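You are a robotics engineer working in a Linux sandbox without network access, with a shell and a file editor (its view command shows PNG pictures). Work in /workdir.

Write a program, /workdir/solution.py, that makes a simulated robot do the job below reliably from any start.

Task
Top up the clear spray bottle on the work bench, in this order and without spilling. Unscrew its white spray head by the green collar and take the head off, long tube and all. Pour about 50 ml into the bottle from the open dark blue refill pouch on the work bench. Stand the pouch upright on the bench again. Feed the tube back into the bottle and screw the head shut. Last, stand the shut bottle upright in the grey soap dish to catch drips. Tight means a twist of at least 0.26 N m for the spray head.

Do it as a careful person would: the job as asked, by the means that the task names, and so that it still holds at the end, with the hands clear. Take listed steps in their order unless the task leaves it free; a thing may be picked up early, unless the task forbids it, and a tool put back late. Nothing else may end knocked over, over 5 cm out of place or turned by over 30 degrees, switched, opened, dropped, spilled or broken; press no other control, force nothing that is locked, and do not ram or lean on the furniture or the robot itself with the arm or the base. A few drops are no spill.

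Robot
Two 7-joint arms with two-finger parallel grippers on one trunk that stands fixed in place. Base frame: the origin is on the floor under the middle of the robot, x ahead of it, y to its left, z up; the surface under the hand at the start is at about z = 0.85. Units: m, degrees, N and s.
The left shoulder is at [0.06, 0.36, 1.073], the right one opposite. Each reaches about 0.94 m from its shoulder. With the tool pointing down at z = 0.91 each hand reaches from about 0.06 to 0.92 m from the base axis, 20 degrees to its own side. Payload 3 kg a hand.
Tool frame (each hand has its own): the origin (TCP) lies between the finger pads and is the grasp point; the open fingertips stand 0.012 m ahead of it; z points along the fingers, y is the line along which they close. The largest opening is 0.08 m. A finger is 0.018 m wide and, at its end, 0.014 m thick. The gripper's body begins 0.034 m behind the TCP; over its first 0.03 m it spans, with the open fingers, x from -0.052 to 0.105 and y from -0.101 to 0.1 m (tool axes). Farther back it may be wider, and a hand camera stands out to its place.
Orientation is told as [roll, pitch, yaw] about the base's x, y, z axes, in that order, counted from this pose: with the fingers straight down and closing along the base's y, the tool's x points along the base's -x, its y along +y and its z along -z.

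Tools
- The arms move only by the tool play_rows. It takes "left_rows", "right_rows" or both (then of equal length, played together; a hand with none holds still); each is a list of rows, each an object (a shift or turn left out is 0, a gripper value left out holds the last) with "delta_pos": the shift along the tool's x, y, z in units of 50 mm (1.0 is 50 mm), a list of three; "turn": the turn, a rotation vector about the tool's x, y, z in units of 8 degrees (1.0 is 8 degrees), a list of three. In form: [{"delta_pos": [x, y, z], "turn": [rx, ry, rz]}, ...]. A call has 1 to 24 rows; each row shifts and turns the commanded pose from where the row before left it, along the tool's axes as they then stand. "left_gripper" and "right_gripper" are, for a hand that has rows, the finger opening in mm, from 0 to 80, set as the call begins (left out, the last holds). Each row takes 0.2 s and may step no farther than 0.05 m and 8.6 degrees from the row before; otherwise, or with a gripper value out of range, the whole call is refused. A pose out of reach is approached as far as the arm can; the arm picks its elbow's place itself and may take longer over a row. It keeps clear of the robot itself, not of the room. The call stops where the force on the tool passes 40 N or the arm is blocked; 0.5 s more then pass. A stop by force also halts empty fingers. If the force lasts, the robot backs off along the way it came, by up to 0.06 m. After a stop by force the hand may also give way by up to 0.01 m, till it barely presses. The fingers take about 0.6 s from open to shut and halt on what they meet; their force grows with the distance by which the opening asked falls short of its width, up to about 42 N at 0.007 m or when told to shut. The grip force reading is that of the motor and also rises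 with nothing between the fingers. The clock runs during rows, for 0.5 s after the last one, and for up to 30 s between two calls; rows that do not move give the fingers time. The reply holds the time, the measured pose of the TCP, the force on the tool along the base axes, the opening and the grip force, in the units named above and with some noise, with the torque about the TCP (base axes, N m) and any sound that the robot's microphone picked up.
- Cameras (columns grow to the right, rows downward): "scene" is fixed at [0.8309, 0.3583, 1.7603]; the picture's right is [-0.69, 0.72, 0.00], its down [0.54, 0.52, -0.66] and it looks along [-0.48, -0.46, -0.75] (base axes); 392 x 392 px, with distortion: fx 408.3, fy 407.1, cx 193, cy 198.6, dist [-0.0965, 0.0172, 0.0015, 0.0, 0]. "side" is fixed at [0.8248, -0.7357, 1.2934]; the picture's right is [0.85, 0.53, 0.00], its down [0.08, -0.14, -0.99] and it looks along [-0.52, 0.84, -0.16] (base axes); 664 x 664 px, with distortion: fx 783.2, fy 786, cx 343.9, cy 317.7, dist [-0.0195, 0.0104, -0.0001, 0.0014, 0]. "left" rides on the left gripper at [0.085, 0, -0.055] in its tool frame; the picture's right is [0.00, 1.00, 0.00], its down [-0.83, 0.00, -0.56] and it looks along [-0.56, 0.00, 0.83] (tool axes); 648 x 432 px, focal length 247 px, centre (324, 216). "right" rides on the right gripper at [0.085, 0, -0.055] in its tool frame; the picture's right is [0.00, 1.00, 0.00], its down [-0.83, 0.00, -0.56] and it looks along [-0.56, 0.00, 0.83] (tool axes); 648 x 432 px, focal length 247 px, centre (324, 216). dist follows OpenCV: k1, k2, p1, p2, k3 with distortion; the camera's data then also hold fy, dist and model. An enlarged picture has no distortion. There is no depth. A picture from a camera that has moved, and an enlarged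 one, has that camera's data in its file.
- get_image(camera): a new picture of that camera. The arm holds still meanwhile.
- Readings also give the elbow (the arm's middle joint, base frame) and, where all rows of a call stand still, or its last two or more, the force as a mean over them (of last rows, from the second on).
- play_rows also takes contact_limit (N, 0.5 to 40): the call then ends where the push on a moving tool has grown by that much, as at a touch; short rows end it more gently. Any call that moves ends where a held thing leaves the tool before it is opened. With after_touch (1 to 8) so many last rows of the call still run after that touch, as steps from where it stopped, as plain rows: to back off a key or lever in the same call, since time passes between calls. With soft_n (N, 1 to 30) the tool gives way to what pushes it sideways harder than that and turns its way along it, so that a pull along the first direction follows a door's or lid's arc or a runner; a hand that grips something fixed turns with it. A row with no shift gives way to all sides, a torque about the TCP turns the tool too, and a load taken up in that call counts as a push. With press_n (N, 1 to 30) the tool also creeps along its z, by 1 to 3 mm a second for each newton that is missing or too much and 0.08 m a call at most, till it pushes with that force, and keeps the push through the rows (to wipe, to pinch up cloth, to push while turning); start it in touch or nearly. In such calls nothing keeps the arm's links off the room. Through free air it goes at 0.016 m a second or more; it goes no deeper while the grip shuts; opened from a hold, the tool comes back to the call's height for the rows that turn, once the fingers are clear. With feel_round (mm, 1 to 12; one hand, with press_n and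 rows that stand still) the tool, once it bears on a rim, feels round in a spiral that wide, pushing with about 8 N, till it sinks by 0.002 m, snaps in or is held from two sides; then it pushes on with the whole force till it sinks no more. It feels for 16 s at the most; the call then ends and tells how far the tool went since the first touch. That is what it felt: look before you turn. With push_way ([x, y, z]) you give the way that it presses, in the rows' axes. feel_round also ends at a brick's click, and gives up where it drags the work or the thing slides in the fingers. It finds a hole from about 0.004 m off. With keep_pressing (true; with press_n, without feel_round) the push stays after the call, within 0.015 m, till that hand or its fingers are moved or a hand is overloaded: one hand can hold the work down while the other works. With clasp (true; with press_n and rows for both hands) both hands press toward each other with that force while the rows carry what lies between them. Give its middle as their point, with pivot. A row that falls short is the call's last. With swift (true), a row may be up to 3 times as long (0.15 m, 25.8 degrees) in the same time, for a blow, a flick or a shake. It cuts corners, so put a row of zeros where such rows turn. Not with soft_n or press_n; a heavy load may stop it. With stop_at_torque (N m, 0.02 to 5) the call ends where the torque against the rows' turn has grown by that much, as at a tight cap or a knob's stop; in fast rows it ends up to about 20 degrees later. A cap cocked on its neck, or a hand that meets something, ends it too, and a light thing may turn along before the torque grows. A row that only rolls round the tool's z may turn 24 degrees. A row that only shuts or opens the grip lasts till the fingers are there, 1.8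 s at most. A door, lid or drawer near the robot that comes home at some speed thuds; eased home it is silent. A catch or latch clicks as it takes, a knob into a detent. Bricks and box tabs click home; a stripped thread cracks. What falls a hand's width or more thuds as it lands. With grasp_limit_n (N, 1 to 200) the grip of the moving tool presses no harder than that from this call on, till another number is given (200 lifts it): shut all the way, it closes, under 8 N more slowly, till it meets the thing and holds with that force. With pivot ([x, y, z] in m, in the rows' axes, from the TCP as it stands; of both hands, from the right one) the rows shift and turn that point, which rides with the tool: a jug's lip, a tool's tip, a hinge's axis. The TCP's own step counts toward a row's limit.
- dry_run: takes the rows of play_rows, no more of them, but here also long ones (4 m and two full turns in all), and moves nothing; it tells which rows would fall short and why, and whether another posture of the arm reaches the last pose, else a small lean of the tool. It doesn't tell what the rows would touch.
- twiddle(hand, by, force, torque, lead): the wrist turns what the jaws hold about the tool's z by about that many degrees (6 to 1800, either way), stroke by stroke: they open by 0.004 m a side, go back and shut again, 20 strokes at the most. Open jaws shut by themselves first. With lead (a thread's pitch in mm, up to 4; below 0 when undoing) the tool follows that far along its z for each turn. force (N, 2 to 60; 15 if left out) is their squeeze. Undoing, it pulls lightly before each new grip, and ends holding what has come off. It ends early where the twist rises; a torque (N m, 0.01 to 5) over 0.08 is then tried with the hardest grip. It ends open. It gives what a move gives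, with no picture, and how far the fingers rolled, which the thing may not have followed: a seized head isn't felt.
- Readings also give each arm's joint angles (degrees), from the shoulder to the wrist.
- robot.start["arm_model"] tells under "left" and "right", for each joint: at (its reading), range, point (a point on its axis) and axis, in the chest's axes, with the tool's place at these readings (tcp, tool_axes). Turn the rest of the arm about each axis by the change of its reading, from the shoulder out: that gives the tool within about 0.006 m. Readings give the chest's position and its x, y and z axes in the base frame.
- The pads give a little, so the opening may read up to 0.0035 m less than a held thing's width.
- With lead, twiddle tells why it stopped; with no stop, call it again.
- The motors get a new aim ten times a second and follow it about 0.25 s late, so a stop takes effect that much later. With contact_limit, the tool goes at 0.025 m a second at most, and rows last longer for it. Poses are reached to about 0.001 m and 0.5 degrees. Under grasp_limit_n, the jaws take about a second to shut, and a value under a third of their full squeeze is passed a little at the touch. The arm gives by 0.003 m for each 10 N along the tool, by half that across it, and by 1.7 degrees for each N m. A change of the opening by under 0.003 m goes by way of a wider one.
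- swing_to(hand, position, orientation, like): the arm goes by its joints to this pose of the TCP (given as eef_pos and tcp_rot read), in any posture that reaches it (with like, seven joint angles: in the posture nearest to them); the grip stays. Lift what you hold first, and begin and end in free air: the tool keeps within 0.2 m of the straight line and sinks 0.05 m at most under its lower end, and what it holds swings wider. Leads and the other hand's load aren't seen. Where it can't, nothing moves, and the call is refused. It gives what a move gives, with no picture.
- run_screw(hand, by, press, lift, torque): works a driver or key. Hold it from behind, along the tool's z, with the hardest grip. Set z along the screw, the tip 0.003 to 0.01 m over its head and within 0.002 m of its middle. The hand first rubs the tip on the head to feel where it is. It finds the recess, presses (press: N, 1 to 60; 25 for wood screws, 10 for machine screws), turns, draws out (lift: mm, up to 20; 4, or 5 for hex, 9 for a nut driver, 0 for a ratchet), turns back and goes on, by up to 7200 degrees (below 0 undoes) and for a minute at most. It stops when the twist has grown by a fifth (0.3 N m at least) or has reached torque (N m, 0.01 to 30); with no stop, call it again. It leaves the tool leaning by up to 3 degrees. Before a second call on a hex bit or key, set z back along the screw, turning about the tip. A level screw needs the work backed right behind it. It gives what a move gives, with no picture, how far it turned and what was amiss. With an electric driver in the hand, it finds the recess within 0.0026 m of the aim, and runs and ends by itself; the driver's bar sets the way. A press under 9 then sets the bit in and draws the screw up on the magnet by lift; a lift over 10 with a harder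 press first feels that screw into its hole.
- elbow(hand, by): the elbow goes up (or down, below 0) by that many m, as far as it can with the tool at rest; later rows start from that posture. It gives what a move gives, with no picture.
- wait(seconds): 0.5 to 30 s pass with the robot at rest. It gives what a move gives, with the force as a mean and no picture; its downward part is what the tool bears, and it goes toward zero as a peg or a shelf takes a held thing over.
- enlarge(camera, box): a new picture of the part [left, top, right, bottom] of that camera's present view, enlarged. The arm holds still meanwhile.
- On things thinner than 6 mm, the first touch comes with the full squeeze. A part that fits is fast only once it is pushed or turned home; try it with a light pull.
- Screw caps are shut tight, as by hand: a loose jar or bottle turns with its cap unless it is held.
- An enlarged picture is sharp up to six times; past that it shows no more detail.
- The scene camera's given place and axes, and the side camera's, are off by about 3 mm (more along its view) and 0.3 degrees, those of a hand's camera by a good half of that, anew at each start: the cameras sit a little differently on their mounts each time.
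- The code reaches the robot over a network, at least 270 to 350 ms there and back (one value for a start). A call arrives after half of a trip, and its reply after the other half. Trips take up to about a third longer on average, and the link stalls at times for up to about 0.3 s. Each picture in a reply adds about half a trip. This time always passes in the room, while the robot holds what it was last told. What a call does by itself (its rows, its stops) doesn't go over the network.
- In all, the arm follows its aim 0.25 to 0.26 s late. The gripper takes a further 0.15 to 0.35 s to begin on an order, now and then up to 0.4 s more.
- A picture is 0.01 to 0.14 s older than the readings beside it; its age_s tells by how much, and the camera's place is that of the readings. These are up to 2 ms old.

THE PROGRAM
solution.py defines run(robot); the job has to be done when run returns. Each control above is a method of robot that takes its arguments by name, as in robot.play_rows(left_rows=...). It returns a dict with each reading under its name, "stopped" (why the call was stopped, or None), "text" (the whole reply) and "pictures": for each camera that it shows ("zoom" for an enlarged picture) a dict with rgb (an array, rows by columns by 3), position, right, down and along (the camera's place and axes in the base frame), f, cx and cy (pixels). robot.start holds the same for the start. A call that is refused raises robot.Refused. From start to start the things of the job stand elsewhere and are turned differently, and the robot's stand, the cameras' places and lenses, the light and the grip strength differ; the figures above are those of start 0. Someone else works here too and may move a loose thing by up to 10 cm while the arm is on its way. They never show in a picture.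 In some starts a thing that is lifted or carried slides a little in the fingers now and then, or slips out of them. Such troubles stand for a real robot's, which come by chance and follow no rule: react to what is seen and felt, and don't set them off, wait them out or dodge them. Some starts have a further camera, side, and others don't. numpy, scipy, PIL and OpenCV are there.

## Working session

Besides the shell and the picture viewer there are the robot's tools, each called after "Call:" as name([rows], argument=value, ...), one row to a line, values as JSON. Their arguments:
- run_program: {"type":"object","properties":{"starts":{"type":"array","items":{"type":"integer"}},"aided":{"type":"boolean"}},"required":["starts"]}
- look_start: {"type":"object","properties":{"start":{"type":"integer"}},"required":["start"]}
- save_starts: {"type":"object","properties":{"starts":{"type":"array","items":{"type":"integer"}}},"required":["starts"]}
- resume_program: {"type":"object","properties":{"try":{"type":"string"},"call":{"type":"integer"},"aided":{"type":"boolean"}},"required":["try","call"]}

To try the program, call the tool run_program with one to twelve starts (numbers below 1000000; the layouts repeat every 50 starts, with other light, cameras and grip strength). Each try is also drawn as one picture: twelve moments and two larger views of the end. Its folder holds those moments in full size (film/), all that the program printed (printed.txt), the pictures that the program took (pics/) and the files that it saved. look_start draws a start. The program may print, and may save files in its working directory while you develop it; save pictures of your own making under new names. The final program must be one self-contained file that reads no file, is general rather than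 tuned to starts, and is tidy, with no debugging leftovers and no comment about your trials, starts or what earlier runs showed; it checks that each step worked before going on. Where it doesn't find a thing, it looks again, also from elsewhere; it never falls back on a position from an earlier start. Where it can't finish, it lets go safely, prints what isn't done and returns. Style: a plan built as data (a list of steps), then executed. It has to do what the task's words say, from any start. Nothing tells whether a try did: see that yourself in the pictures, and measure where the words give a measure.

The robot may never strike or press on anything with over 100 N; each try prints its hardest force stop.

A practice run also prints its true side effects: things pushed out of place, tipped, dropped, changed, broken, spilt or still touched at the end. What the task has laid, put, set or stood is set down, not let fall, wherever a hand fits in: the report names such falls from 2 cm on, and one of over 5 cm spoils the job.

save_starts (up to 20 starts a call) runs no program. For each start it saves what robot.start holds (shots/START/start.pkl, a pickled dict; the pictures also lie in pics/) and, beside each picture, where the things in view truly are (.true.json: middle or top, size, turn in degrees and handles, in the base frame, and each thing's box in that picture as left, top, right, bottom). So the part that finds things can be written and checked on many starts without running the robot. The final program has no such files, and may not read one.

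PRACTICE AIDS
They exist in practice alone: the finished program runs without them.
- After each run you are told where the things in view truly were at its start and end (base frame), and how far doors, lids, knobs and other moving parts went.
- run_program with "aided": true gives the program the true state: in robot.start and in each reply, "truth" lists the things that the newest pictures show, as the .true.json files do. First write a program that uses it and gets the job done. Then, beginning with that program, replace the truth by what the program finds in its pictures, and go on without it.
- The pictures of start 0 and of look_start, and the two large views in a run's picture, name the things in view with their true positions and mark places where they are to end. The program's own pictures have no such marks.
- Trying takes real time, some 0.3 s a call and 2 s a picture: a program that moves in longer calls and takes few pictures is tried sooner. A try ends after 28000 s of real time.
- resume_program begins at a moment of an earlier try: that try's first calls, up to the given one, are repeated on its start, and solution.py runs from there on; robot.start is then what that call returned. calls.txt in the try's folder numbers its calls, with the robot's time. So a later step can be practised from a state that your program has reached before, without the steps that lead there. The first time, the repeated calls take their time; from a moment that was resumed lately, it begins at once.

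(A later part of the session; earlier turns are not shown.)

```bash
cd /workdir; cat dev/mk.sh; wc -l dev/p*.py; cat dev/p4_job.py
```

```text
#!/bin/bash
cd /workdir; cat dev/p1_base.py dev/p2_core.py > solution.py; printf '\n\n' >> solution.py; cat dev/p2_find.py dev/p3_rig.py dev/p4_job.py "$@" >> solution.py
python3 - <<'P'
import re; s=open('/workdir/solution.py').read(); s=re.sub(r'\n{4,}','\n\n\n',s); open('/workdir/solution.py','w').write(s); compile(s,'s','exec'); print(s.count('\n'),'lines')
P
   100 dev/p1_base.py
   131 dev/p2_core.py
   273 dev/p2_find.py
   132 dev/p3_rig.py
   732 dev/p4_026.py
   756 dev/p4_job.py
   532 dev/p4_old.py
     6 dev/probe.py
  2662 total


# ---------------------------------------------------------------- holding and looking

class Hold(NamedTuple):
    widths: tuple   # the openings at which the fingers really hold the thing
    opening: float  # to take it and to let it go, in millimetres
    force: float


BY_COLLAR = Hold((0.015, 0.04), 48, 200)
BY_BODY = Hold((0.042, 0.058), 80, 35)
BY_SEAL = Hold((0.0006, 0.008), 34, 200)

STANDOFF = 0.08
ROUGHLY = 0.025    # how well a thing's place is known from afar
SETTLING = 0.04    # how far a thing that was held askew may rock when it is let go
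OVER_SMALL_THINGS = COLLAR_HEIGHT + 0.072
OPEN_DEPTH = 0.42  # farther in from the bench's edge, there may be a shelf overhead

# Where each hand looks over the bench from. It rests at the first place.
LOOKOUTS = {"left": [(0.36, 0.38), (0.36, 0.14), (0.5, 0.2), (0.3, 0.2)],
            "right": [(0.36, -0.36), (0.36, -0.14), (0.5, -0.2), (0.3, -0.2)]}


class Job:
    """What is known of the things on the bench."""

    def __init__(self, robot):
        self.rig = Rig(robot)
        self.holds = dict.fromkeys(HANDS)
        self.views = []        # of the whole bench
        self.room = None
        self.bottle = None     # x, y, the nozzle's heading, the spray head's lift
        self.body = None       # the heading of the bottle's long side
        self.pouch = None      # x, y, the heading of its mouth, 0
        self.dish = None       # x, y, the heading of its long side, 0
        self.turner = "left"   # the hand that works the collar; the other holds the bottle
        self.undone = False    # the collar is not tight
        self.head_off = False
        self.seat = None       # of the pouch, while it is in the pouring hand
        self.tilt = 80.0       # of the pouch, for the next sip
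        self.poured = 0.0


def holding(job, hand):
    hold = job.holds[hand]
    return hold is not None and hold.widths[0] < job.rig.width(hand) < hold.widths[1]


def check_hold(job, hand):
    if not holding(job, hand):
        raise Setback(f"the {hand} hand has lost its hold")


def take(job, hand, hold, *approach):
    job.holds[hand] = hold
    job.rig.move(hand, *approach, pace=CLOSE, opening=hold.opening)
    job.rig.grip(hand, 0, hold.force)
    check_hold(job, hand)


def let_go(job, hand):
    """Open the fingers. A thing whose weight is still felt clings to a pad, and is wiped off on its support."""
    rig, here = job.rig, job.rig.pose[hand]
    rig.grip(hand, job.holds[hand].opening)
    for _ in range(3):
        rig.move(hand, shifted(here, up=0.003), pace=CLOSE)
        if rig.feel(hand)[0][2] > -0.45:
            job.holds[hand] = None
            return
        rig.move(hand, shifted(here, up=-0.004), pace=CLOSE)
    raise Setback(f"the {hand} hand does not get rid of its load")


def release(job, hand):
    """Let go, and draw the fingers straight back."""
    here = job.rig.pose[hand]
    let_go(job, hand)
    job.rig.move(hand, here - np.r_[STANDOFF * tool_axes(*here[3:])[:, 2], 0, 0], pace=CARRY)


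def lift(job, hand, by):
    job.rig.move(hand, shifted(job.rig.pose[hand], up=by), pace=CLOSE)
    check_hold(job, hand)


def carry(job, hand, route, heading):
    """Carry a lifted thing along a route; on the way, the hand turns to a heading."""
    here = job.rig.pose[hand]
    places = np.array([here[:2], *route])
    if job.room.is_tight(places):
        here = at_height(here, OVER_SMALL_THINGS)
    covered = np.cumsum(norm(np.diff(places, axis=0), axis=1) + 1e-6)
    headings = here[3] + (heading - here[3]) * covered / covered[-1]
    job.rig.move(hand, here, *[np.r_[place, here[2], turned, here[4]] for place, turned in zip(route, headings)],
                 pace=CARRY)
    check_hold(job, hand)


def set_down(job, hand, height, within=np.inf):
    """Lower a held thing until it stands, which it should with the hand at this height, and let it go."""
    if not job.rig.lower(hand, height - 0.015) or abs(job.rig.height(hand) - height) > within:
        raise Setback(f"the {hand} hand's load does not meet its support")
    release(job, hand)


def go_to_lookout(job, hand, place, dip=80):
    here = job.rig.pose[hand]
    if job.room and here[0] > job.room.front + OPEN_DEPTH:
        job.rig.move(hand, np.r_[job.room.front + OPEN_DEPTH, here[1:]])
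    job.rig.move(hand, aloft(job.rig.pose[hand]), pose(np.array(place), 0.57, 2 * INWARD[hand], dip), opening=80)


def find_bottle(job, views):
    """The bottle and the heading of its long side, or None."""
    if job.head_off:
        body = locate(BOTTLE, views, np.r_[job.bottle[:2], job.body, 0])
        bottle = None if body is None else np.r_[body[:2], job.bottle[2:]]
    elif job.bottle is None:
        bottle = locate(HEAD, views)
    else:
        bottle = locate(LOOSE_HEAD if job.undone else HEAD, views, job.bottle, 0.2)
    if bottle is None:
        return None
    if job.undone and norm(bottle[:2] - job.bottle[:2]) < ROUGHLY:
        return bottle, job.body
    body = locate(BOTTLE, views, np.r_[bottle[:3], 0], 0.01)
    in_line = body is None or (not job.undone and abs(wrap(body[2] - bottle[2], 180)) < 30)
    return bottle, bottle[2] if in_line else body[2]


def survey(job):
    """Look from more and more places, until the bottle, the pouch and the dish are all found."""
    views = []
    for turn in range(len(LOOKOUTS["right"])):
        for hand in ["right"] if job.head_off else HANDS:
            go_to_lookout(job, hand, LOOKOUTS[hand][turn])
            views.append(job.rig.look(hand))
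        if len(views) > 2:
            found = find_bottle(job, views), locate(POUCH, views), locate(DISH, views)
            if all(thing is not None for thing in found):
                (job.bottle, job.body), job.pouch, job.dish = found
                job.views = job.views[:4] + views
                job.room = Room(job.views, job.bottle, job.pouch, job.dish)
                return
    raise Setback("the bottle, the pouch and the dish are not all seen standing on the bench")


# ---------------------------------------------------------------- setting out

# The headings from which each hand can turn the collar, and hold the bottle's body.
TURN_RANGE = {"left": (-135.0, -55.0), "right": (65.0, 135.0)}
HOLD_RANGE = {"left": (-95.0, -60.0), "right": (60.0, 95.0)}
NOZZLE_LEEWAY = 45.0  # the collar is free only from behind the nozzle, give or take this
LEAST_BEND = 16.0     # of a level wrist; straighter, it runs into a joint's stop
POUR_HEADING = 80.0


def at_collar(bottle, heading, back=0.0):
    return pose(bottle, COLLAR_HEIGHT + bottle[3], heading, back=back)


def fits_collar(job, hand, bottle, heading):
    """Whether a hand can get at the collar from this heading: wrist bent inward, clear of the pouch and the wall."""
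    bend = wrap(heading - heading_of(bottle[:2] - SHOULDER[hand])) * np.sign(INWARD[hand])
    arm = bottle[:2] - np.outer([0.12, 0.22, 0.32], toward(heading))
    return (bend > LEAST_BEND and gap(arm, job.pouch).min() > 0.11 and arm[:, 1].max() < job.room.wall - 0.1
            and job.rig.reaches(hand, at_collar(bottle, heading, STANDOFF), at_collar(bottle, heading)))


def circle_to(job, hand, heading):
    """Bring a free hand to its standoff from the collar, round the bottle if it is there already."""
    here, goal = job.rig.pose[hand], at_collar(job.bottle, heading, STANDOFF)
    if abs(heading - here[3]) > 1 and norm(here[:3] - at_collar(job.bottle, here[3], STANDOFF)[:3]) < 0.04:
        job.rig.move(hand, *arc(here, job.bottle, heading - here[3]), goal)
    else:
        job.rig.travel(hand, goal)
    job.rig.raise_elbow(hand)


def sight_head(job):
    """Look at the spray head from above and a little to one side, where the nozzle shows."""
    aside = (0.1 if job.bottle[0] < 0.44 else -0.1, 0)
    job.rig.travel("left", shifted(pose(job.bottle, 0.4, INWARD["left"], 25, back=0.1), aside))
    job.bottle = confirm(HEAD, [job.rig.look("left")], job.bottle, ROUGHLY)


def sight_collar(job, hand, tolerance=0.012):
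    view = job.rig.look(hand, point(job.bottle, 0.24), 0.05 + tolerance)
    job.bottle = confirm(COLLAR, [view], job.bottle, tolerance)


def grip_collar(job, hand, heading):
    circle_to(job, hand, heading)
    sight_collar(job, hand)
    take(job, hand, BY_COLLAR, at_collar(job.bottle, heading, 0.05), at_collar(job.bottle, heading))


def carry_bottle(job, hand, spot, heading, obstacles):
    angle = heading - job.rig.pose[hand][3]
    carry(job, hand, job.room.route(job.bottle, spot, obstacles), heading)
    job.bottle = np.r_[spot[:2], job.bottle[2] + angle, job.bottle[3]]
    job.body += angle


def shift_bottle(job, spot):
    """Carry the bottle to a spot by its collar, and stand it with its long side across the robot."""
    turn = wrap(90 - job.body, 180)
    for hand, aside in product(HANDS, (-10, -25, 5, -40, 20, 35)):
        heading = wrap(job.bottle[2] + aside)
        handy = max(abs(heading - INWARD[hand]), abs(heading + turn - INWARD[hand])) < 60
        if handy and fits_collar(job, hand, job.bottle, heading):
            grip_collar(job, hand, heading)
            lift(job, hand, 0.03)
            carry_bottle(job, hand, spot, heading + turn, [job.pouch, job.dish])
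            set_down(job, hand, COLLAR_HEIGHT)
            sight_collar(job, hand, SETTLING)
            return
    raise Setback("the collar is out of reach")


def make_room(job):
    """Move the bottle off if its head is in the way of a hand over the pouch."""
    ends = job.bottle[:2] + np.outer([-0.04, 0.01, 0.06], toward(job.bottle[2]))
    if norm(ends - job.pouch[:2], axis=1).min() < 0.135:
        go_to_lookout(job, "right", LOOKOUTS["right"][0])
        sight_head(job)
        shift_bottle(job, job.room.spot_aside(job.bottle, job.pouch, job.dish))
    go_to_lookout(job, "left", LOOKOUTS["left"][0])


def park_pouch(job):
    """Stand the pouch to the right of where the bottle is worked on, with its mouth toward it."""
    rig = job.rig
    work_spot = job.bottle[:2] if job.undone else job.room.work_spot(job.dish)
    spot = job.room.pouch_spot(work_spot, job.dish)
    ahead, aside = job.pouch[:2] - work_spot
    if -0.13 < ahead < 0.07 and -0.56 < aside < -0.445 and abs(wrap(job.pouch[2] - POUR_HEADING)) < 10:
        return

    def over(height, dip):
        return pose(job.pouch, height, heading + wrap(job.pouch[2] - heading, 180), dip)

    if rig.pose["right"][4] < 45:
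        go_to_lookout(job, "right", LOOKOUTS["right"][0])
    heading = 210 + wrap(job.pouch[2] - 210, 180)
    dip = next((dip for dip in (90, 110, 70)
                if rig.reaches("right", aloft(over(LIFT_PINCH, dip)), over(LIFT_PINCH, dip))), None)
    if dip is None:
        raise Setback("the pouch is out of reach")
    rig.travel("right", aloft(over(LIFT_PINCH, dip)))
    job.pouch = confirm(POUCH, [rig.look("right")], job.pouch, ROUGHLY)
    take(job, "right", BY_SEAL, over(0.28, dip), over(LIFT_PINCH, dip))
    lift(job, "right", 0.03)
    heading = rig.pose["right"][3]
    carry(job, "right", job.room.route(job.pouch, spot, [job.bottle, job.dish], tall=job.bottle), heading)
    carry(job, "right", [spot], 170 + wrap(heading + POUR_HEADING - job.pouch[2] - 170))
    set_down(job, "right", LIFT_PINCH)
    job.pouch = confirm(POUCH, [rig.look("right")], np.r_[spot, POUR_HEADING, 0], SETTLING)


def centre_bottle(job):
    """Bring the bottle between the hands."""
    job.rig.travel("right", pose(job.pouch, 0.4, INWARD["right"], 25))
    sight_head(job)
    spot = job.room.work_spot(job.dish)
    slack = 4 if job.undone else 1
    if norm(job.bottle[:2] - spot) > 0.015 * slack or abs(wrap(job.body - 90, 180)) > 5 * slack:
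        shift_bottle(job, spot)
    circle_to(job, "left", INWARD["left"])


# ---------------------------------------------------------------- the screw

SNUG_TORQUE, TIGHT_TORQUE, JAM_TORQUE = 0.18, 0.42, 0.8


def at_body(bottle, heading, back=0.0):
    return pose(bottle, 0.11, heading, back=0.018 + back)


def hold_bottle(job, hand):
    """Take the bottle by its body, so that the other hand can work the collar."""
    in_line = INWARD[hand] + wrap(job.body - INWARD[hand], 180)
    heading = np.clip(in_line, *HOLD_RANGE[hand])
    if abs(heading - in_line) > 25:
        raise Setback("the bottle stands too far askew to be held")
    job.turner, job.body = OTHER[hand], heading
    circle_to(job, hand, heading)
    job.rig.move(hand, at_body(job.bottle, heading, 0.06), opening=BY_BODY.opening)
    if not job.holds[job.turner]:
        sight_collar(job, job.turner, ROUGHLY)
    take(job, hand, BY_BODY, at_body(job.bottle, heading))


def turn_bottle(job, heading):
    """Turn the whole bottle on its spot, until the hand that holds its body has this heading."""
    hand = OTHER[job.turner]
    angle = heading - job.rig.pose[hand][3]
    if abs(angle) > 1:
        job.rig.move(hand, *arc(job.rig.pose[hand], job.bottle, angle), pace=CARRY)
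        job.bottle[2] += 0 if job.head_off else angle
        job.body += angle


def release_bottle(job):
    hand = OTHER[job.turner]
    turn_bottle(job, INWARD[hand])
    let_go(job, hand)
    job.rig.move(hand, at_body(job.bottle, INWARD[hand], 0.06), at_collar(job.bottle, INWARD[hand], STANDOFF),
                 pace=CARRY)


def best_stroke(job, way):
    """The angle of the longest stroke that the hands can make now, and the headings to begin it from."""
    holder = OTHER[job.turner]
    turns = np.linspace(*TURN_RANGE[job.turner][::way], 41)
    holds = np.linspace(*HOLD_RANGE[holder][::-way], 15)
    strokes = [(abs(turns[-1] - turn) + abs(holds[-1] - hold), turn, hold)
               for turn in turns for hold in holds
               if abs(wrap(job.bottle[2] + hold - job.rig.pose[holder][3] - turn)) <= NOZZLE_LEEWAY]
    return max(strokes, default=(0, None, None))


def begin_stroke(job, way):
    """Take a new grip on the collar; the hands change roles when the nozzle has come round."""
    if best_stroke(job, way)[0] < 30:
        release_bottle(job)
        hold_bottle(job, job.turner)
    angle, turn, hold = best_stroke(job, way)
    if not angle:
        raise Setback("neither hand can get at the collar")
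    turn_bottle(job, hold)
    grip_collar(job, job.turner, turn)


def stroke_left(job, way):
    """How far the turning and the holding hand can still swing, undoing for way = 1."""
    turner, holder = job.turner, OTHER[job.turner]
    return np.array([TURN_RANGE[turner][way > 0] - job.rig.pose[turner][3],
< truncated lines 357-402 >
...d or job.bottle[3] > 0.95 * THREAD_LENGTH
        if job.turner == "left" and may_be_free and head_comes_up(job):
            return
        release(job, job.turner)
    raise Setback("the spray head does not come loose")


def hold_head_aside(job):
    """Lift the tube clear, and hold the spray head where the left camera can watch the bottle."""
    here = job.rig.pose["left"]
    watch = pose(job.bottle[:2] + (-0.039, 0.261), 0.28, -135)
    check_hold(job, "left")
    if norm(here[:3] - watch[:3]) < 0.015:
        return
    job.rig.move("left", shifted(here, up=0.015),
                 at_height(shifted(here, -TUBE_BEND / 2 * toward(job.bottle[2])), TUBE_CLEAR), pace=CLOSE)
    check_hold(job, "left")
    job.rig.move("left", at_height(watch, TUBE_CLEAR), watch, pace=CARRY)
    check_hold(job, "left")


def take_head_off(job):
    job.head_off = True
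    hold_head_aside(job)
    release_bottle(job)


# ---------------------------------------------------------------- pouring

POUR_ML = 50
SIP_ML = 10
ML_PER_METRE = 3200  # of the liquid's level in the bottle
ML_PER_DEGREE = 11   # of the pouch's tilt
POUR_APPROACH = ((10, 0.03, 0.1), (40, 0.03, 0.04), (60, 0.02, 0.01))  # tilt, up, back


def sight_neck(job, headings=(120, 60)):
    """Find the open bottle's neck from close by; give the views."""
    rig, views = job.rig, []
    for heading in headings:
        here, station = rig.pose["right"], pose(job.bottle, 0.26, heading, 10, back=STANDOFF)
        if norm(here[:2] - station[:2]) < 0.1 and here[4] < 15:
            rig.move("right", *arc(here, job.bottle, heading - here[3]), station)
        else:
            rig.travel("right", station)
        views.append(rig.look("right", point(job.bottle, 0.255), 0.06))
    job.bottle[:2] = confirm(NECK, views, np.r_[job.bottle[:3], 0], 0.02)[:2]
    return views


def at_pouch(pouch, back=0.0):
    return pose(pouch, POUR_PINCH[1], wrap(pouch[2]), back=back - POUR_PINCH[0])


def sight_lip(job):
    """See how the pouch sits in the fingers."""
    check_hold(job, "right")
    tool, axes = job.rig.measured("right")
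    view = job.rig.look("right", tool + axes @ in_pinch(POUCH_LIP, job.seat), 0.045)
    job.seat = find_seat(view, tool, axes, job.seat)


def take_pouch(job):
    """Pinch the pouch's top seal at the corner away from its mouth."""
    rig = job.rig
    rig.travel("right", pose(job.pouch, 0.4, wrap(job.pouch[2]), 45, back=STANDOFF))
    views = [rig.look("right")]
    job.pouch = confirm(POUCH, views, job.pouch, ROUGHLY)
    rig.travel("right", at_pouch(job.pouch, back=STANDOFF))
    views.append(rig.look("right"))
    confirm(POUCH, views[1:], job.pouch)
    job.pouch = confirm(POUCH, views, job.pouch)
    take(job, "right", BY_SEAL, at_pouch(job.pouch))
    job.seat = np.zeros(3)
    lift(job, "right", 0.04)
    sight_lip(job)


def pouring(job, tilt, up=0.0, back=0.0):
    """The right hand's pose that has the tilted pouch's lip over the bottle's mouth."""
    goal = pose(job.bottle, MOUTH_HEIGHT + 0.01 + up, POUR_HEADING, tilt + job.seat[0], back - 0.002)
    goal[:3] -= tool_axes(*goal[3:]) @ in_pinch(POUCH_LIP, job.seat)
    return goal


def content(job):
    """The millilitres in the bottle, but for a fixed amount."""
    view = job.rig.look("left", point(job.bottle, 0.04), 0.06)
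    return ML_PER_METRE * liquid_level(view, np.r_[job.bottle[:2], job.body, 0])


def check_aim(job):
    """See that the pouch's lip and the bottle's neck are both still where they are thought to be."""
    sight_lip(job)
    confirm(NECK, [job.rig.look("left", point(job.bottle, MOUTH_HEIGHT), 0.045)], np.r_[job.bottle[:3], 0], 0.013)


def pour(job):
    """Pour in sips, and read the bottle's level after each to choose the next one's tilt and length."""
    rig = job.rig
    before = content(job) - job.poured
    rig.move("right", *[pouring(job, *stage) for stage in POUR_APPROACH], pace=CLOSE)
    check_aim(job)
    rig.move("right", pouring(job, 72), pace=CLOSE)
    while job.poured < POUR_ML - 2:
        if job.tilt > 110:
            raise Setback("no more comes out of the pouch")
        check_aim(job)
        share = np.clip((POUR_ML - job.poured) / SIP_ML, 0.45, 1)
        rig.move("right", *[pouring(job, job.tilt - less) for less in (6, 0, 0.5, 0, 0.5, 0, 6)], pace=0.1 / share)
        rig.feel("right", 2)
        sip = content(job) - before - job.poured
        job.poured += sip
        job.tilt += np.clip((sip + 2.5 * (SIP_ML - sip / share)) / ML_PER_DEGREE, -1, 2 * share)
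    rig.move("right", pouring(job, 70), pace=CLOSE)
    rig.feel("right", 4)


def stand_pouch(job):
    """Right the pouch and stand it where it was, unless that is done already."""
    if job.seat is None:
        return
    rig = job.rig
    stages = [pouring(job, *stage) for stage in POUR_APPROACH[::-1] if stage[0] < rig.pose["right"][4] - 3]
    rig.move("right", *stages, shifted(at_pouch(job.pouch), up=0.04), pace=CLOSE)
    check_hold(job, "right")
    set_down(job, "right", POUR_PINCH[1])
    job.seat = None
    job.pouch = confirm(POUCH, [rig.look("right")], job.pouch, SETTLING)


# ---------------------------------------------------------------- closing up

def regain_head(job):
    """Take the spray head off again if it has slipped out of the fingers onto the bottle."""
    if not job.head_off:
        centre_bottle(job)
        unscrew(job)
        take_head_off(job)


def aim_tube(job):
    """Tip the left hand until the tube is seen hanging straight; give the pose that has it over the neck."""
    rig = job.rig
    hover = pose(job.bottle[:2] - TUBE_BEND * toward(job.bottle[2]), TUBE_CLEAR, TURN_RANGE["left"][1])
    dips_to_try = iter((-12, -24, -35, -45, 10, 20))
    for headings in [(120, 60), (60, 120)] * 5:
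        check_hold(job, "left")
        rig.move("left", at_height(rig.pose["left"], TUBE_CLEAR), hover, pace=CARRY)
        views = sight_neck(job, headings)
        tip = locate(TUBE_TIP, views, np.r_[job.bottle[:3], TUBE_CLEAR - TUBE_LENGTH], 0.06)
        if tip is None:
            hover[4] = next(dips_to_try, 0)
            continue
        miss = tip[:2] - job.bottle[:2]
        straight = np.clip(hover[4] + np.degrees(miss @ toward(hover[3]) / TUBE_LENGTH), -45, 20)
        if abs(straight - hover[4]) < 2:
            return shifted(hover, -miss)
        hover[4] = straight
    raise Setback("the tube's tip is not seen over the bottle")


def right_head(job):
    """Turn a spray head that has swung in the fingers upright again, with the bottle's neck guiding its tube."""
    rig = job.rig
    here = rig.pose["left"]
    hold_bottle(job, "right")
    rig.grip("left", 0, 12)
    rig.move("left", np.r_[here[:4], 3], np.r_[here[:4], 0], pace=CLOSE)
    release_bottle(job)
    check_hold(job, "left")


def feed_tube(job):
    """Lower the tube into the bottle, until the collar hangs level a little above the neck."""
    rig = job.rig
    aimed = aim_tube(job)
    if rig.play({"left": [aimed, shifted(aimed, up=-0.06)]}, 2 * CREEP, contact_limit=2):
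        raise Setback("the tube does not go in")
    if abs(aimed[4]) > 8:
        rig.move("left", pose(job.bottle, COLLAR_HEIGHT + 0.12, *aimed[3:]), pace=CLOSE)
        right_head(job)
    rig.move("left", pose(job.bottle, COLLAR_HEIGHT + 0.06, *rig.pose["left"][3:]), pace=CLOSE)


def seat_collar(job):
    """Centre the collar over the neck by sight, steady the bottle, and feel the collar home."""
    rig = job.rig
    views = sight_neck(job, (60, 120))
    tool = rig.measured("left")[0] - point((0, 0), COLLAR_HEIGHT)
    collar = confirm(HELD_COLLAR, views, np.r_[tool[:2], 0, tool[2]], ROUGHLY)
    offset = tool - collar[[0, 1, 3]]
    seated = COLLAR_HEIGHT + THREAD_LENGTH + offset[2]
    above = pose(job.bottle[:2] + offset[:2], seated + 0.024, *rig.pose["left"][3:])
    hold_bottle(job, "right")
    for _ in range(5):
        rig.move("left", above, pace=2 * CREEP)
        if not rig.lower("left", seated - 0.008):
            break
        if rig.height("left") > seated + 0.008:
            rig.feel_home("left")
        check_hold(job, "left")
        if rig.height("left") < seated + 0.008:
            job.head_off, job.bottle[3] = False, THREAD_LENGTH
            if norm(offset) > 0.008:
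                release(job, "left")
            return
    raise Setback("the collar does not sit on the neck")


def screw_shut(job):
    """Screw on in full strokes, and in small steps once the collar resists."""
    if not job.holds["right"]:
        circle_to(job, "left", INWARD["left"])
        hold_bottle(job, "right")
    for _ in range(12):
        if not job.holds[job.turner]:
            begin_stroke(job, -1)
        twist(job, -1, stop_at_torque=SNUG_TORQUE)
        torque = job.rig.feel(job.turner, 2)[1][2]
        while torque < TIGHT_TORQUE and stroke_left(job, -1)[0] < -1:
            twist(job, -1, most=2.0 if torque > 0.15 else 8.0, pace=CLOSE)
            torque = job.rig.feel(job.turner, 2)[1][2]
        release(job, job.turner)
        if torque >= TIGHT_TORQUE:
            release_bottle(job)
            if job.bottle[3] > THREAD_LENGTH / 2:
                raise Setback("the collar binds before it is down")
            job.undone, job.bottle[3] = False, 0.0
            return
    raise Setback("the spray head does not come tight")


def dish_has_moved(job, hand):
    """Look whether the dish is still in its place; if it does not seem so, find it from more sides."""
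    y = np.clip(job.dish[1] - 0.3 * np.sign(INWARD[hand]), *sorted(y for _, y in LOOKOUTS[hand][:2]))
    views = []
    for x in (0.38, 0.5, 0.3):
        go_to_lookout(job, hand, (x, y), 90)
        views.append(job.rig.look(hand))
        seen = locate(DISH, views, job.dish)
        if seen is not None and norm(seen[:2] - job.dish[:2]) < 0.008 and abs(wrap(seen[2] - job.dish[2], 180)) < 12:
            return False
    if seen is None:
        raise Setback("the soap dish is not seen near where it was")
    job.dish = seen
    return True


def headings_for_dish(job, hand, takes):
    """The headings to take the bottle from and to put it down from, so that it lies along the dish."""
    def cost(headings):
        first, last = headings
        askew = abs(wrap(job.body + last - first - job.dish[2], 180))
        return max(askew, 6) + 0.3 * abs(abs(last) - 60)

    puts = [heading for heading in np.sign(INWARD[hand]) * np.arange(20, 106, 5)
            if fits_collar(job, hand, job.dish, heading)]
    if not takes or not puts:
        raise Setback("the bottle or the soap dish is out of reach")
    return min(product(takes, puts), key=cost)


def check_collar_grip(job, hand):
    if not shows_nozzle(job.rig.look(hand), job.rig.pose[hand]):
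        raise Setback("the bottle has slid in the fingers")


def into_dish(job):
    """One hand carries the bottle while the other watches the dish."""
    hand = min(HANDS, key=lambda hand: abs(wrap(job.bottle[2] - INWARD[hand])))
    go_to_lookout(job, OTHER[hand], LOOKOUTS[OTHER[hand]][0])
    nozzle = INWARD[hand] + wrap(job.bottle[2] - INWARD[hand])
    takes = [heading for heading in nozzle + np.linspace(-NOZZLE_LEEWAY, NOZZLE_LEEWAY, 13)
             if abs(heading) <= 140 and fits_collar(job, hand, job.bottle, heading)]
    grip_collar(job, hand, headings_for_dish(job, hand, takes)[0])
    lift(job, hand, 0.04)
    check_collar_grip(job, hand)
    for _ in range(4):
        last = headings_for_dish(job, hand, [job.rig.pose[hand][3]])[1]
        carry_bottle(job, hand, job.dish, last, [job.pouch])
        check_collar_grip(job, hand)
        if not dish_has_moved(job, OTHER[hand]):
            set_down(job, hand, COLLAR_HEIGHT + DISH_FLOOR, within=0.006)
            job.bottle[3] = DISH_FLOOR
            sight_collar(job, hand)
            return
    raise Setback("the soap dish does not stay in one place")


def clear_hands(job):
    for hand in HANDS:
        go_to_lookout(job, hand, LOOKOUTS[hand][0])


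# ---------------------------------------------------------------- the plan

PLAN = [
    ("find the things on the bench", [survey]),
    ("unscrew the spray head and take it off", [make_room, park_pouch, centre_bottle, unscrew, take_head_off]),
    ("pour from the pouch into the bottle", [hold_head_aside, park_pouch, sight_neck, take_pouch, pour]),
    ("stand the pouch on the bench again", [stand_pouch, park_pouch]),
    ("feed the tube back into the bottle", [regain_head, feed_tube, seat_collar]),
    ("screw the spray head shut", [screw_shut]),
    ("stand the bottle in the soap dish", [survey, into_dish]),
    ("take the hands away", [clear_hands]),
]
ATTEMPTS = 6


def clear_of_dish(job, hand):
    """Take a bottle that hangs over the dish back to the open bench."""
    here = job.rig.pose[hand]
    if job.holds[hand] is BY_COLLAR and not job.undone and gap(here[:2], job.dish) < 0.03:
        job.bottle = np.r_[here[:2], job.bottle[2], 0]
        job.rig.move(hand, at_height(here, COLLAR_HEIGHT + 0.06), pace=CLOSE)
        carry_bottle(job, hand, job.room.work_spot(job.dish), here[3], [job.pouch])


def put_down(job):
    """Stand what the hands carry and let it go. A spray head that is off the bottle stays in hand."""
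    job.head_off = job.head_off and holding(job, "left")
    if job.seat is not None and holding(job, "right"):
        stand_pouch(job)
    job.seat = None
    for hand in (job.turner, OTHER[job.turner]):
        if hand == "left" and job.head_off:
            hold_head_aside(job)
        elif job.holds[hand] is BY_BODY:
            release_bottle(job)
        elif holding(job, hand):
            clear_of_dish(job, hand)
            set_down(job, hand, COLLAR_HEIGHT)
        elif job.holds[hand]:
            release(job, hand)


def give_up(job):
    """Put everything down, a loose spray head on its side, and take the hands away."""
    put_down(job)
    if job.head_off:
        here = job.rig.pose["left"]
        job.rig.move("left", np.r_[here[:4], 90], at_height(np.r_[here[:4], 90], 0.1), pace=CARRY)
        set_down(job, "left", 0.03)
    clear_hands(job)


def carry_out(job, steps):
    """Run the steps of one stage; after a setback, free the hands, look again and begin anew."""
    for attempt in range(ATTEMPTS):
        try:
            for step in dict.fromkeys([put_down, survey] * (attempt > 0) + steps):
                step(job)
            return True
        except (Setback, job.rig.robot.Refused) as setback:
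            print(f"Setback: {setback}.")
    return False


def run(robot):
    job = Job(robot)
    for number, (_, steps) in enumerate(PLAN):
        if not carry_out(job, steps):
            print("Not done:", "; ".join(name for name, _ in PLAN[number:]))
            try:
                give_up(job)
            except (Setback, robot.Refused) as setback:
                print(f"The hands stay where they are: {setback}.")
            return
    print(f"Done: poured about {job.poured:.0f} ml.")
```

```bash
cd /workdir; sed -n 325,385p dev/p4_job.py; cat dev/p3_rig.py; cat dev/moved.py; cat dev/ed.py
```

```text
def begin_stroke(job, way):
    """Take a new grip on the collar; the hands change roles when the nozzle has come round."""
    if best_stroke(job, way)[0] < 30:
        release_bottle(job)
        hold_bottle(job, job.turner)
    angle, turn, hold = best_stroke(job, way)
    if not angle:
        raise Setback("neither hand can get at the collar")
    turn_bottle(job, hold)
    grip_collar(job, job.turner, turn)


def stroke_left(job, way):
    """How far the turning and the holding hand can still swing, undoing for way = 1."""
    turner, holder = job.turner, OTHER[job.turner]
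    return np.array([TURN_RANGE[turner][way > 0] - job.rig.pose[turner][3],
                     HOLD_RANGE[holder][way < 0] - job.rig.pose[holder][3]])


def twist(job, way, most=360.0, pace=CARRY, **options):
    """Turn collar and bottle against each other, to the stroke's end or by `most`; tell of any stop."""
    rig, hands = job.rig, (job.turner, OTHER[job.turner])
    starts = [rig.pose[hand] for hand in hands]
    angles = stroke_left(job, way)
    angles *= most / max(np.ptp(angles), most)
    rises = THREAD_PITCH * (angles[0] - angles[1]) / 360, 0.0
    stopped = rig.play({hand: arc(start, job.bottle, angle, rise)
                        for hand, start, angle, rise in zip(hands, starts, angles, rises)}, pace, **options)
    collar, body = [rig.pose[hand][3] - start[3] for hand, start in zip(hands, starts)]
    job.bottle[2] += collar
    job.bottle[3] = np.clip(job.bottle[3] + THREAD_PITCH * (collar - body) / 360, 0, THREAD_LENGTH)
    job.body += body
    for hand in hands:
        check_hold(job, hand)
    return stopped


def head_comes_up(job):
    """Pull lightly on the collar: lift it off the neck if it is free, and ease off if it is not."""
    before = {hand: [job.rig.pose[hand]] for hand in HANDS}
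    held_back = job.rig.play({"left": [shifted(job.rig.pose["left"], up=0.03)]}, CREEP, contact_limit=10)
    check_hold(job, "left")
    if held_back:
        job.rig.play(before, CREEP)
    return not held_back


def unscrew(job):
    """Undo the collar stroke by stroke. One that was loosened before is first run into its thread."""
    hold_bottle(job, "right")
    loosened = job.undone
    if loosened:
        begin_stroke(job, -1)
        twist(job, -1, stop_at_torque=SNUG_TORQUE)
        release(job, job.turner)
    for _ in range(11):
        begin_stroke(job, 1)
        job.undone = True
        stopped = twist(job, 1, stop_at_torque=JAM_TORQUE)
        if stopped:
# ---------------------------------------------------------------- the robot

class Rig:
    """Moves the hands through poses, and reads their senses."""

    def __init__(self, robot):
        self.robot = robot
        self.state = robot.start
        self.pose = {hand: np.r_[0, 0, 0, 2 * INWARD[hand], 90] for hand in HANDS}
        self.axes = {}
        self.camera = {}
        for hand in HANDS:
            self.sync(hand)
            self.camera[hand] = Camera(robot.start["pictures"][hand], *self.measured(hand))

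    def measured(self, hand):
        turn = Rotation.from_euler("xyz", self.state[hand + "_tcp_rot"], degrees=True)
        return np.array(self.state[hand + "_eef_pos"]), turn.as_matrix() * [-1, 1, -1]

    def sync(self, hand):
        """Take the measured pose as the one that the next rows start from."""
        position, axes = self.measured(hand)
        heading = self.pose[hand][3] + wrap(heading_of(axes[:, 1]) + 90 - self.pose[hand][3])
        dip = heading_of([axes[:2, 2] @ toward(heading), -axes[2, 2]])
        self.pose[hand], self.axes[hand] = np.r_[position, heading, dip], axes

    def rows(self, hand, poses):
        position, axes = self.pose[hand][:3], self.axes[hand]
        rows = []
        for goal in poses:
            goal_axes = tool_axes(*goal[3:])
            turn = Rotation.from_matrix(axes.T @ goal_axes).as_rotvec(degrees=True)
            rows.append({"delta_pos": (axes.T @ (goal[:3] - position) / 0.05).tolist(),
                         "turn": (turn / 8).tolist()})
            position, axes = goal[:3], goal_axes
        return rows

    def play(self, ways, pace, **options):
        """Move hands together through their lists of poses; tell why they stopped early."""
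        ways = {hand: np.vstack([self.pose[hand], way]) for hand, way in ways.items()}
        legs = np.diff(np.stack(list(ways.values())), axis=1)
        effort = np.maximum(norm(legs[..., :3], axis=2) / 0.05, norm(legs[..., 3:], axis=2) / 8.6)
        marks = np.r_[0, np.cumsum(effort.max(axis=0) / pace + 1e-6)]
        cuts = np.linspace(0, marks[-1], int(marks[-1] / 22) + 2)
        for begin, end in zip(cuts, cuts[1:]):
            count = np.arange(1, int(end - begin) + 4)
            eased = np.cumsum(np.minimum(3, np.minimum(count, count[::-1])))
            times = begin + (end - begin) * eased / eased[-1]
            poses = {hand: np.column_stack([np.interp(times, marks, part) for part in way.T])
                     for hand, way in ways.items()}
            rows = {hand + "_rows": self.rows(hand, poses[hand]) for hand in ways}
            self.state = self.robot.play_rows(**rows, **options)
            if self.state["stopped"]:
                for hand in HANDS:
                    self.sync(hand)
                return self.state["stopped"]
            for hand in ways:
                self.arrive(hand, poses[hand][-1])
        return None

    def arrive(self, hand, goal):
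        """Note that a hand is at its goal; when it is unloaded, learn from how it misses it."""
        position, axes = self.measured(hand)
        if norm(position - goal[:3]) > 0.012:
            self.sync(hand)
            raise Setback(f"the {hand} hand cannot reach its goal")
        share = 0.2 if norm(self.state[hand + "_wrist_force"]) < 2 else 0.0
        self.pose[hand] = goal + np.r_[share * (position - goal[:3]), 0, 0]
        self.axes[hand] = Rotation.from_matrix([tool_axes(*goal[3:]), axes]).mean([1 - share, share]).as_matrix()

    def move(self, hand, *way, pace=FREE, opening=None):
        stopped = self.play({hand: way}, pace, **({} if opening is None else {hand + "_gripper": opening}))
        if stopped:
            raise Setback(f"a move of the {hand} hand was stopped: {stopped}")

    def travel(self, hand, goal):
        """Go to a pose; unless it is close by, over the top of all that stands on the bench."""
        here = self.pose[hand]
        if norm(goal[:2] - here[:2]) > 0.025 or abs(goal[3] - here[3]) > 15:
            self.move(hand, aloft(here), aloft(goal), goal)
        elif norm(goal[:3] - here[:3]) > 0.003 or norm(goal[3:] - here[3:]) > 1:
            self.move(hand, goal)

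    def raise_elbow(self, hand):
        """Bring an elbow that has sunk back up, so that the forearm stays clear of the pouch."""
        sunk = BENCH + ELBOW_HEIGHT - self.state[hand + "_elbow"][2]
        if sunk > 0.05:
            self.state = self.robot.elbow(hand=hand, by=sunk)

    def lower(self, hand, height):
        """Sink until something bears the hand or its load; tell whether that came about."""
        return bool(self.play({hand: [at_height(self.pose[hand], height)]}, CREEP, contact_limit=2.5))

    def feel_home(self, hand):
        """Press a held thing lightly down on a rim, and feel round for where it sinks."""
        self.state = self.robot.play_rows(
            **{hand + "_rows": [{}] * 3}, press_n=4, feel_round=4, push_way=(-UP @ self.axes[hand]).tolist())
        self.sync(hand)

    def height(self, hand):
        return self.pose[hand][2] - BENCH

    def reaches(self, hand, *way):
        reply = self.robot.dry_run(**{hand + "_rows": self.rows(hand, way)})
        return "every row is in reach" in reply["text"]

    def grip(self, hand, opening, force=200):
        """Set the fingers' opening in millimetres."""
        self.state = self.robot.play_rows(
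            **{hand + "_rows": [{}] * 2, hand + "_gripper": opening}, grasp_limit_n=force)

    def width(self, hand):
        return self.state[hand + "_width"]

    def feel(self, hand, count=1):
        """The mean force and torque on a resting hand."""
        readings = []
        for _ in range(count):
            self.state = self.robot.wait(seconds=0.5)
            readings.append([self.state[hand + "_mean force"], self.state[hand + "_torque"]])
        return np.mean(readings, axis=0)

    def look(self, hand, at=None, span=0.05):
        """A view from a hand: the whole picture, or enlarged to `span` round a point."""
        camera = self.camera[hand]
        if at is None:
            return camera.view(self.robot.get_image(camera=hand)["pictures"][hand])
        position, axes = self.measured(hand)
        box = camera.box(axes.T @ (at - position), span)
        return camera.view(self.robot.enlarge(camera=hand, box=box)["pictures"]["zoom"])



import random
def _nudge(step,attr,skip=0):
    for n,fs in PLAN:
        for i,f in enumerate(fs):
            if f.name==step:
                def g(job,f=f,c=[skip]):
                    if c[0]==0:
                        d=random.uniform(.04,.1)*toward(random.uniform(0,360)); getattr(job,attr)[:2]+=d; print('NUDGE',step,attr,d.round(3))
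                    c[0]-=1; return f(job)
                g.name=step; fs[i]=g; return
_nudge('park_pouch','pouch'); _nudge('centre_bottle','bottle'); _nudge('take_pouch','pouch'); _nudge('take_pouch','bottle',1); _nudge('feed_tube','bottle'); _nudge('into_dish','bottle'); _nudge('into_dish','dish',1)
def sub(f,a,b,n=1):
    s=open(f).read(); assert s.count(a)>=1,('missing',a[:60]); assert n==0 or s.count(a)==n,('count',s.count(a),a[:60]); open(f,'w').write(s.replace(a,b))
def span(f,a,z,b):
    """replace from the start of a up to (not incl.) z"""
    s=open(f).read(); i=s.index(a); j=s.index(z,i+1) if z else len(s); open(f,'w').write(s[:i]+b+s[j:])
```

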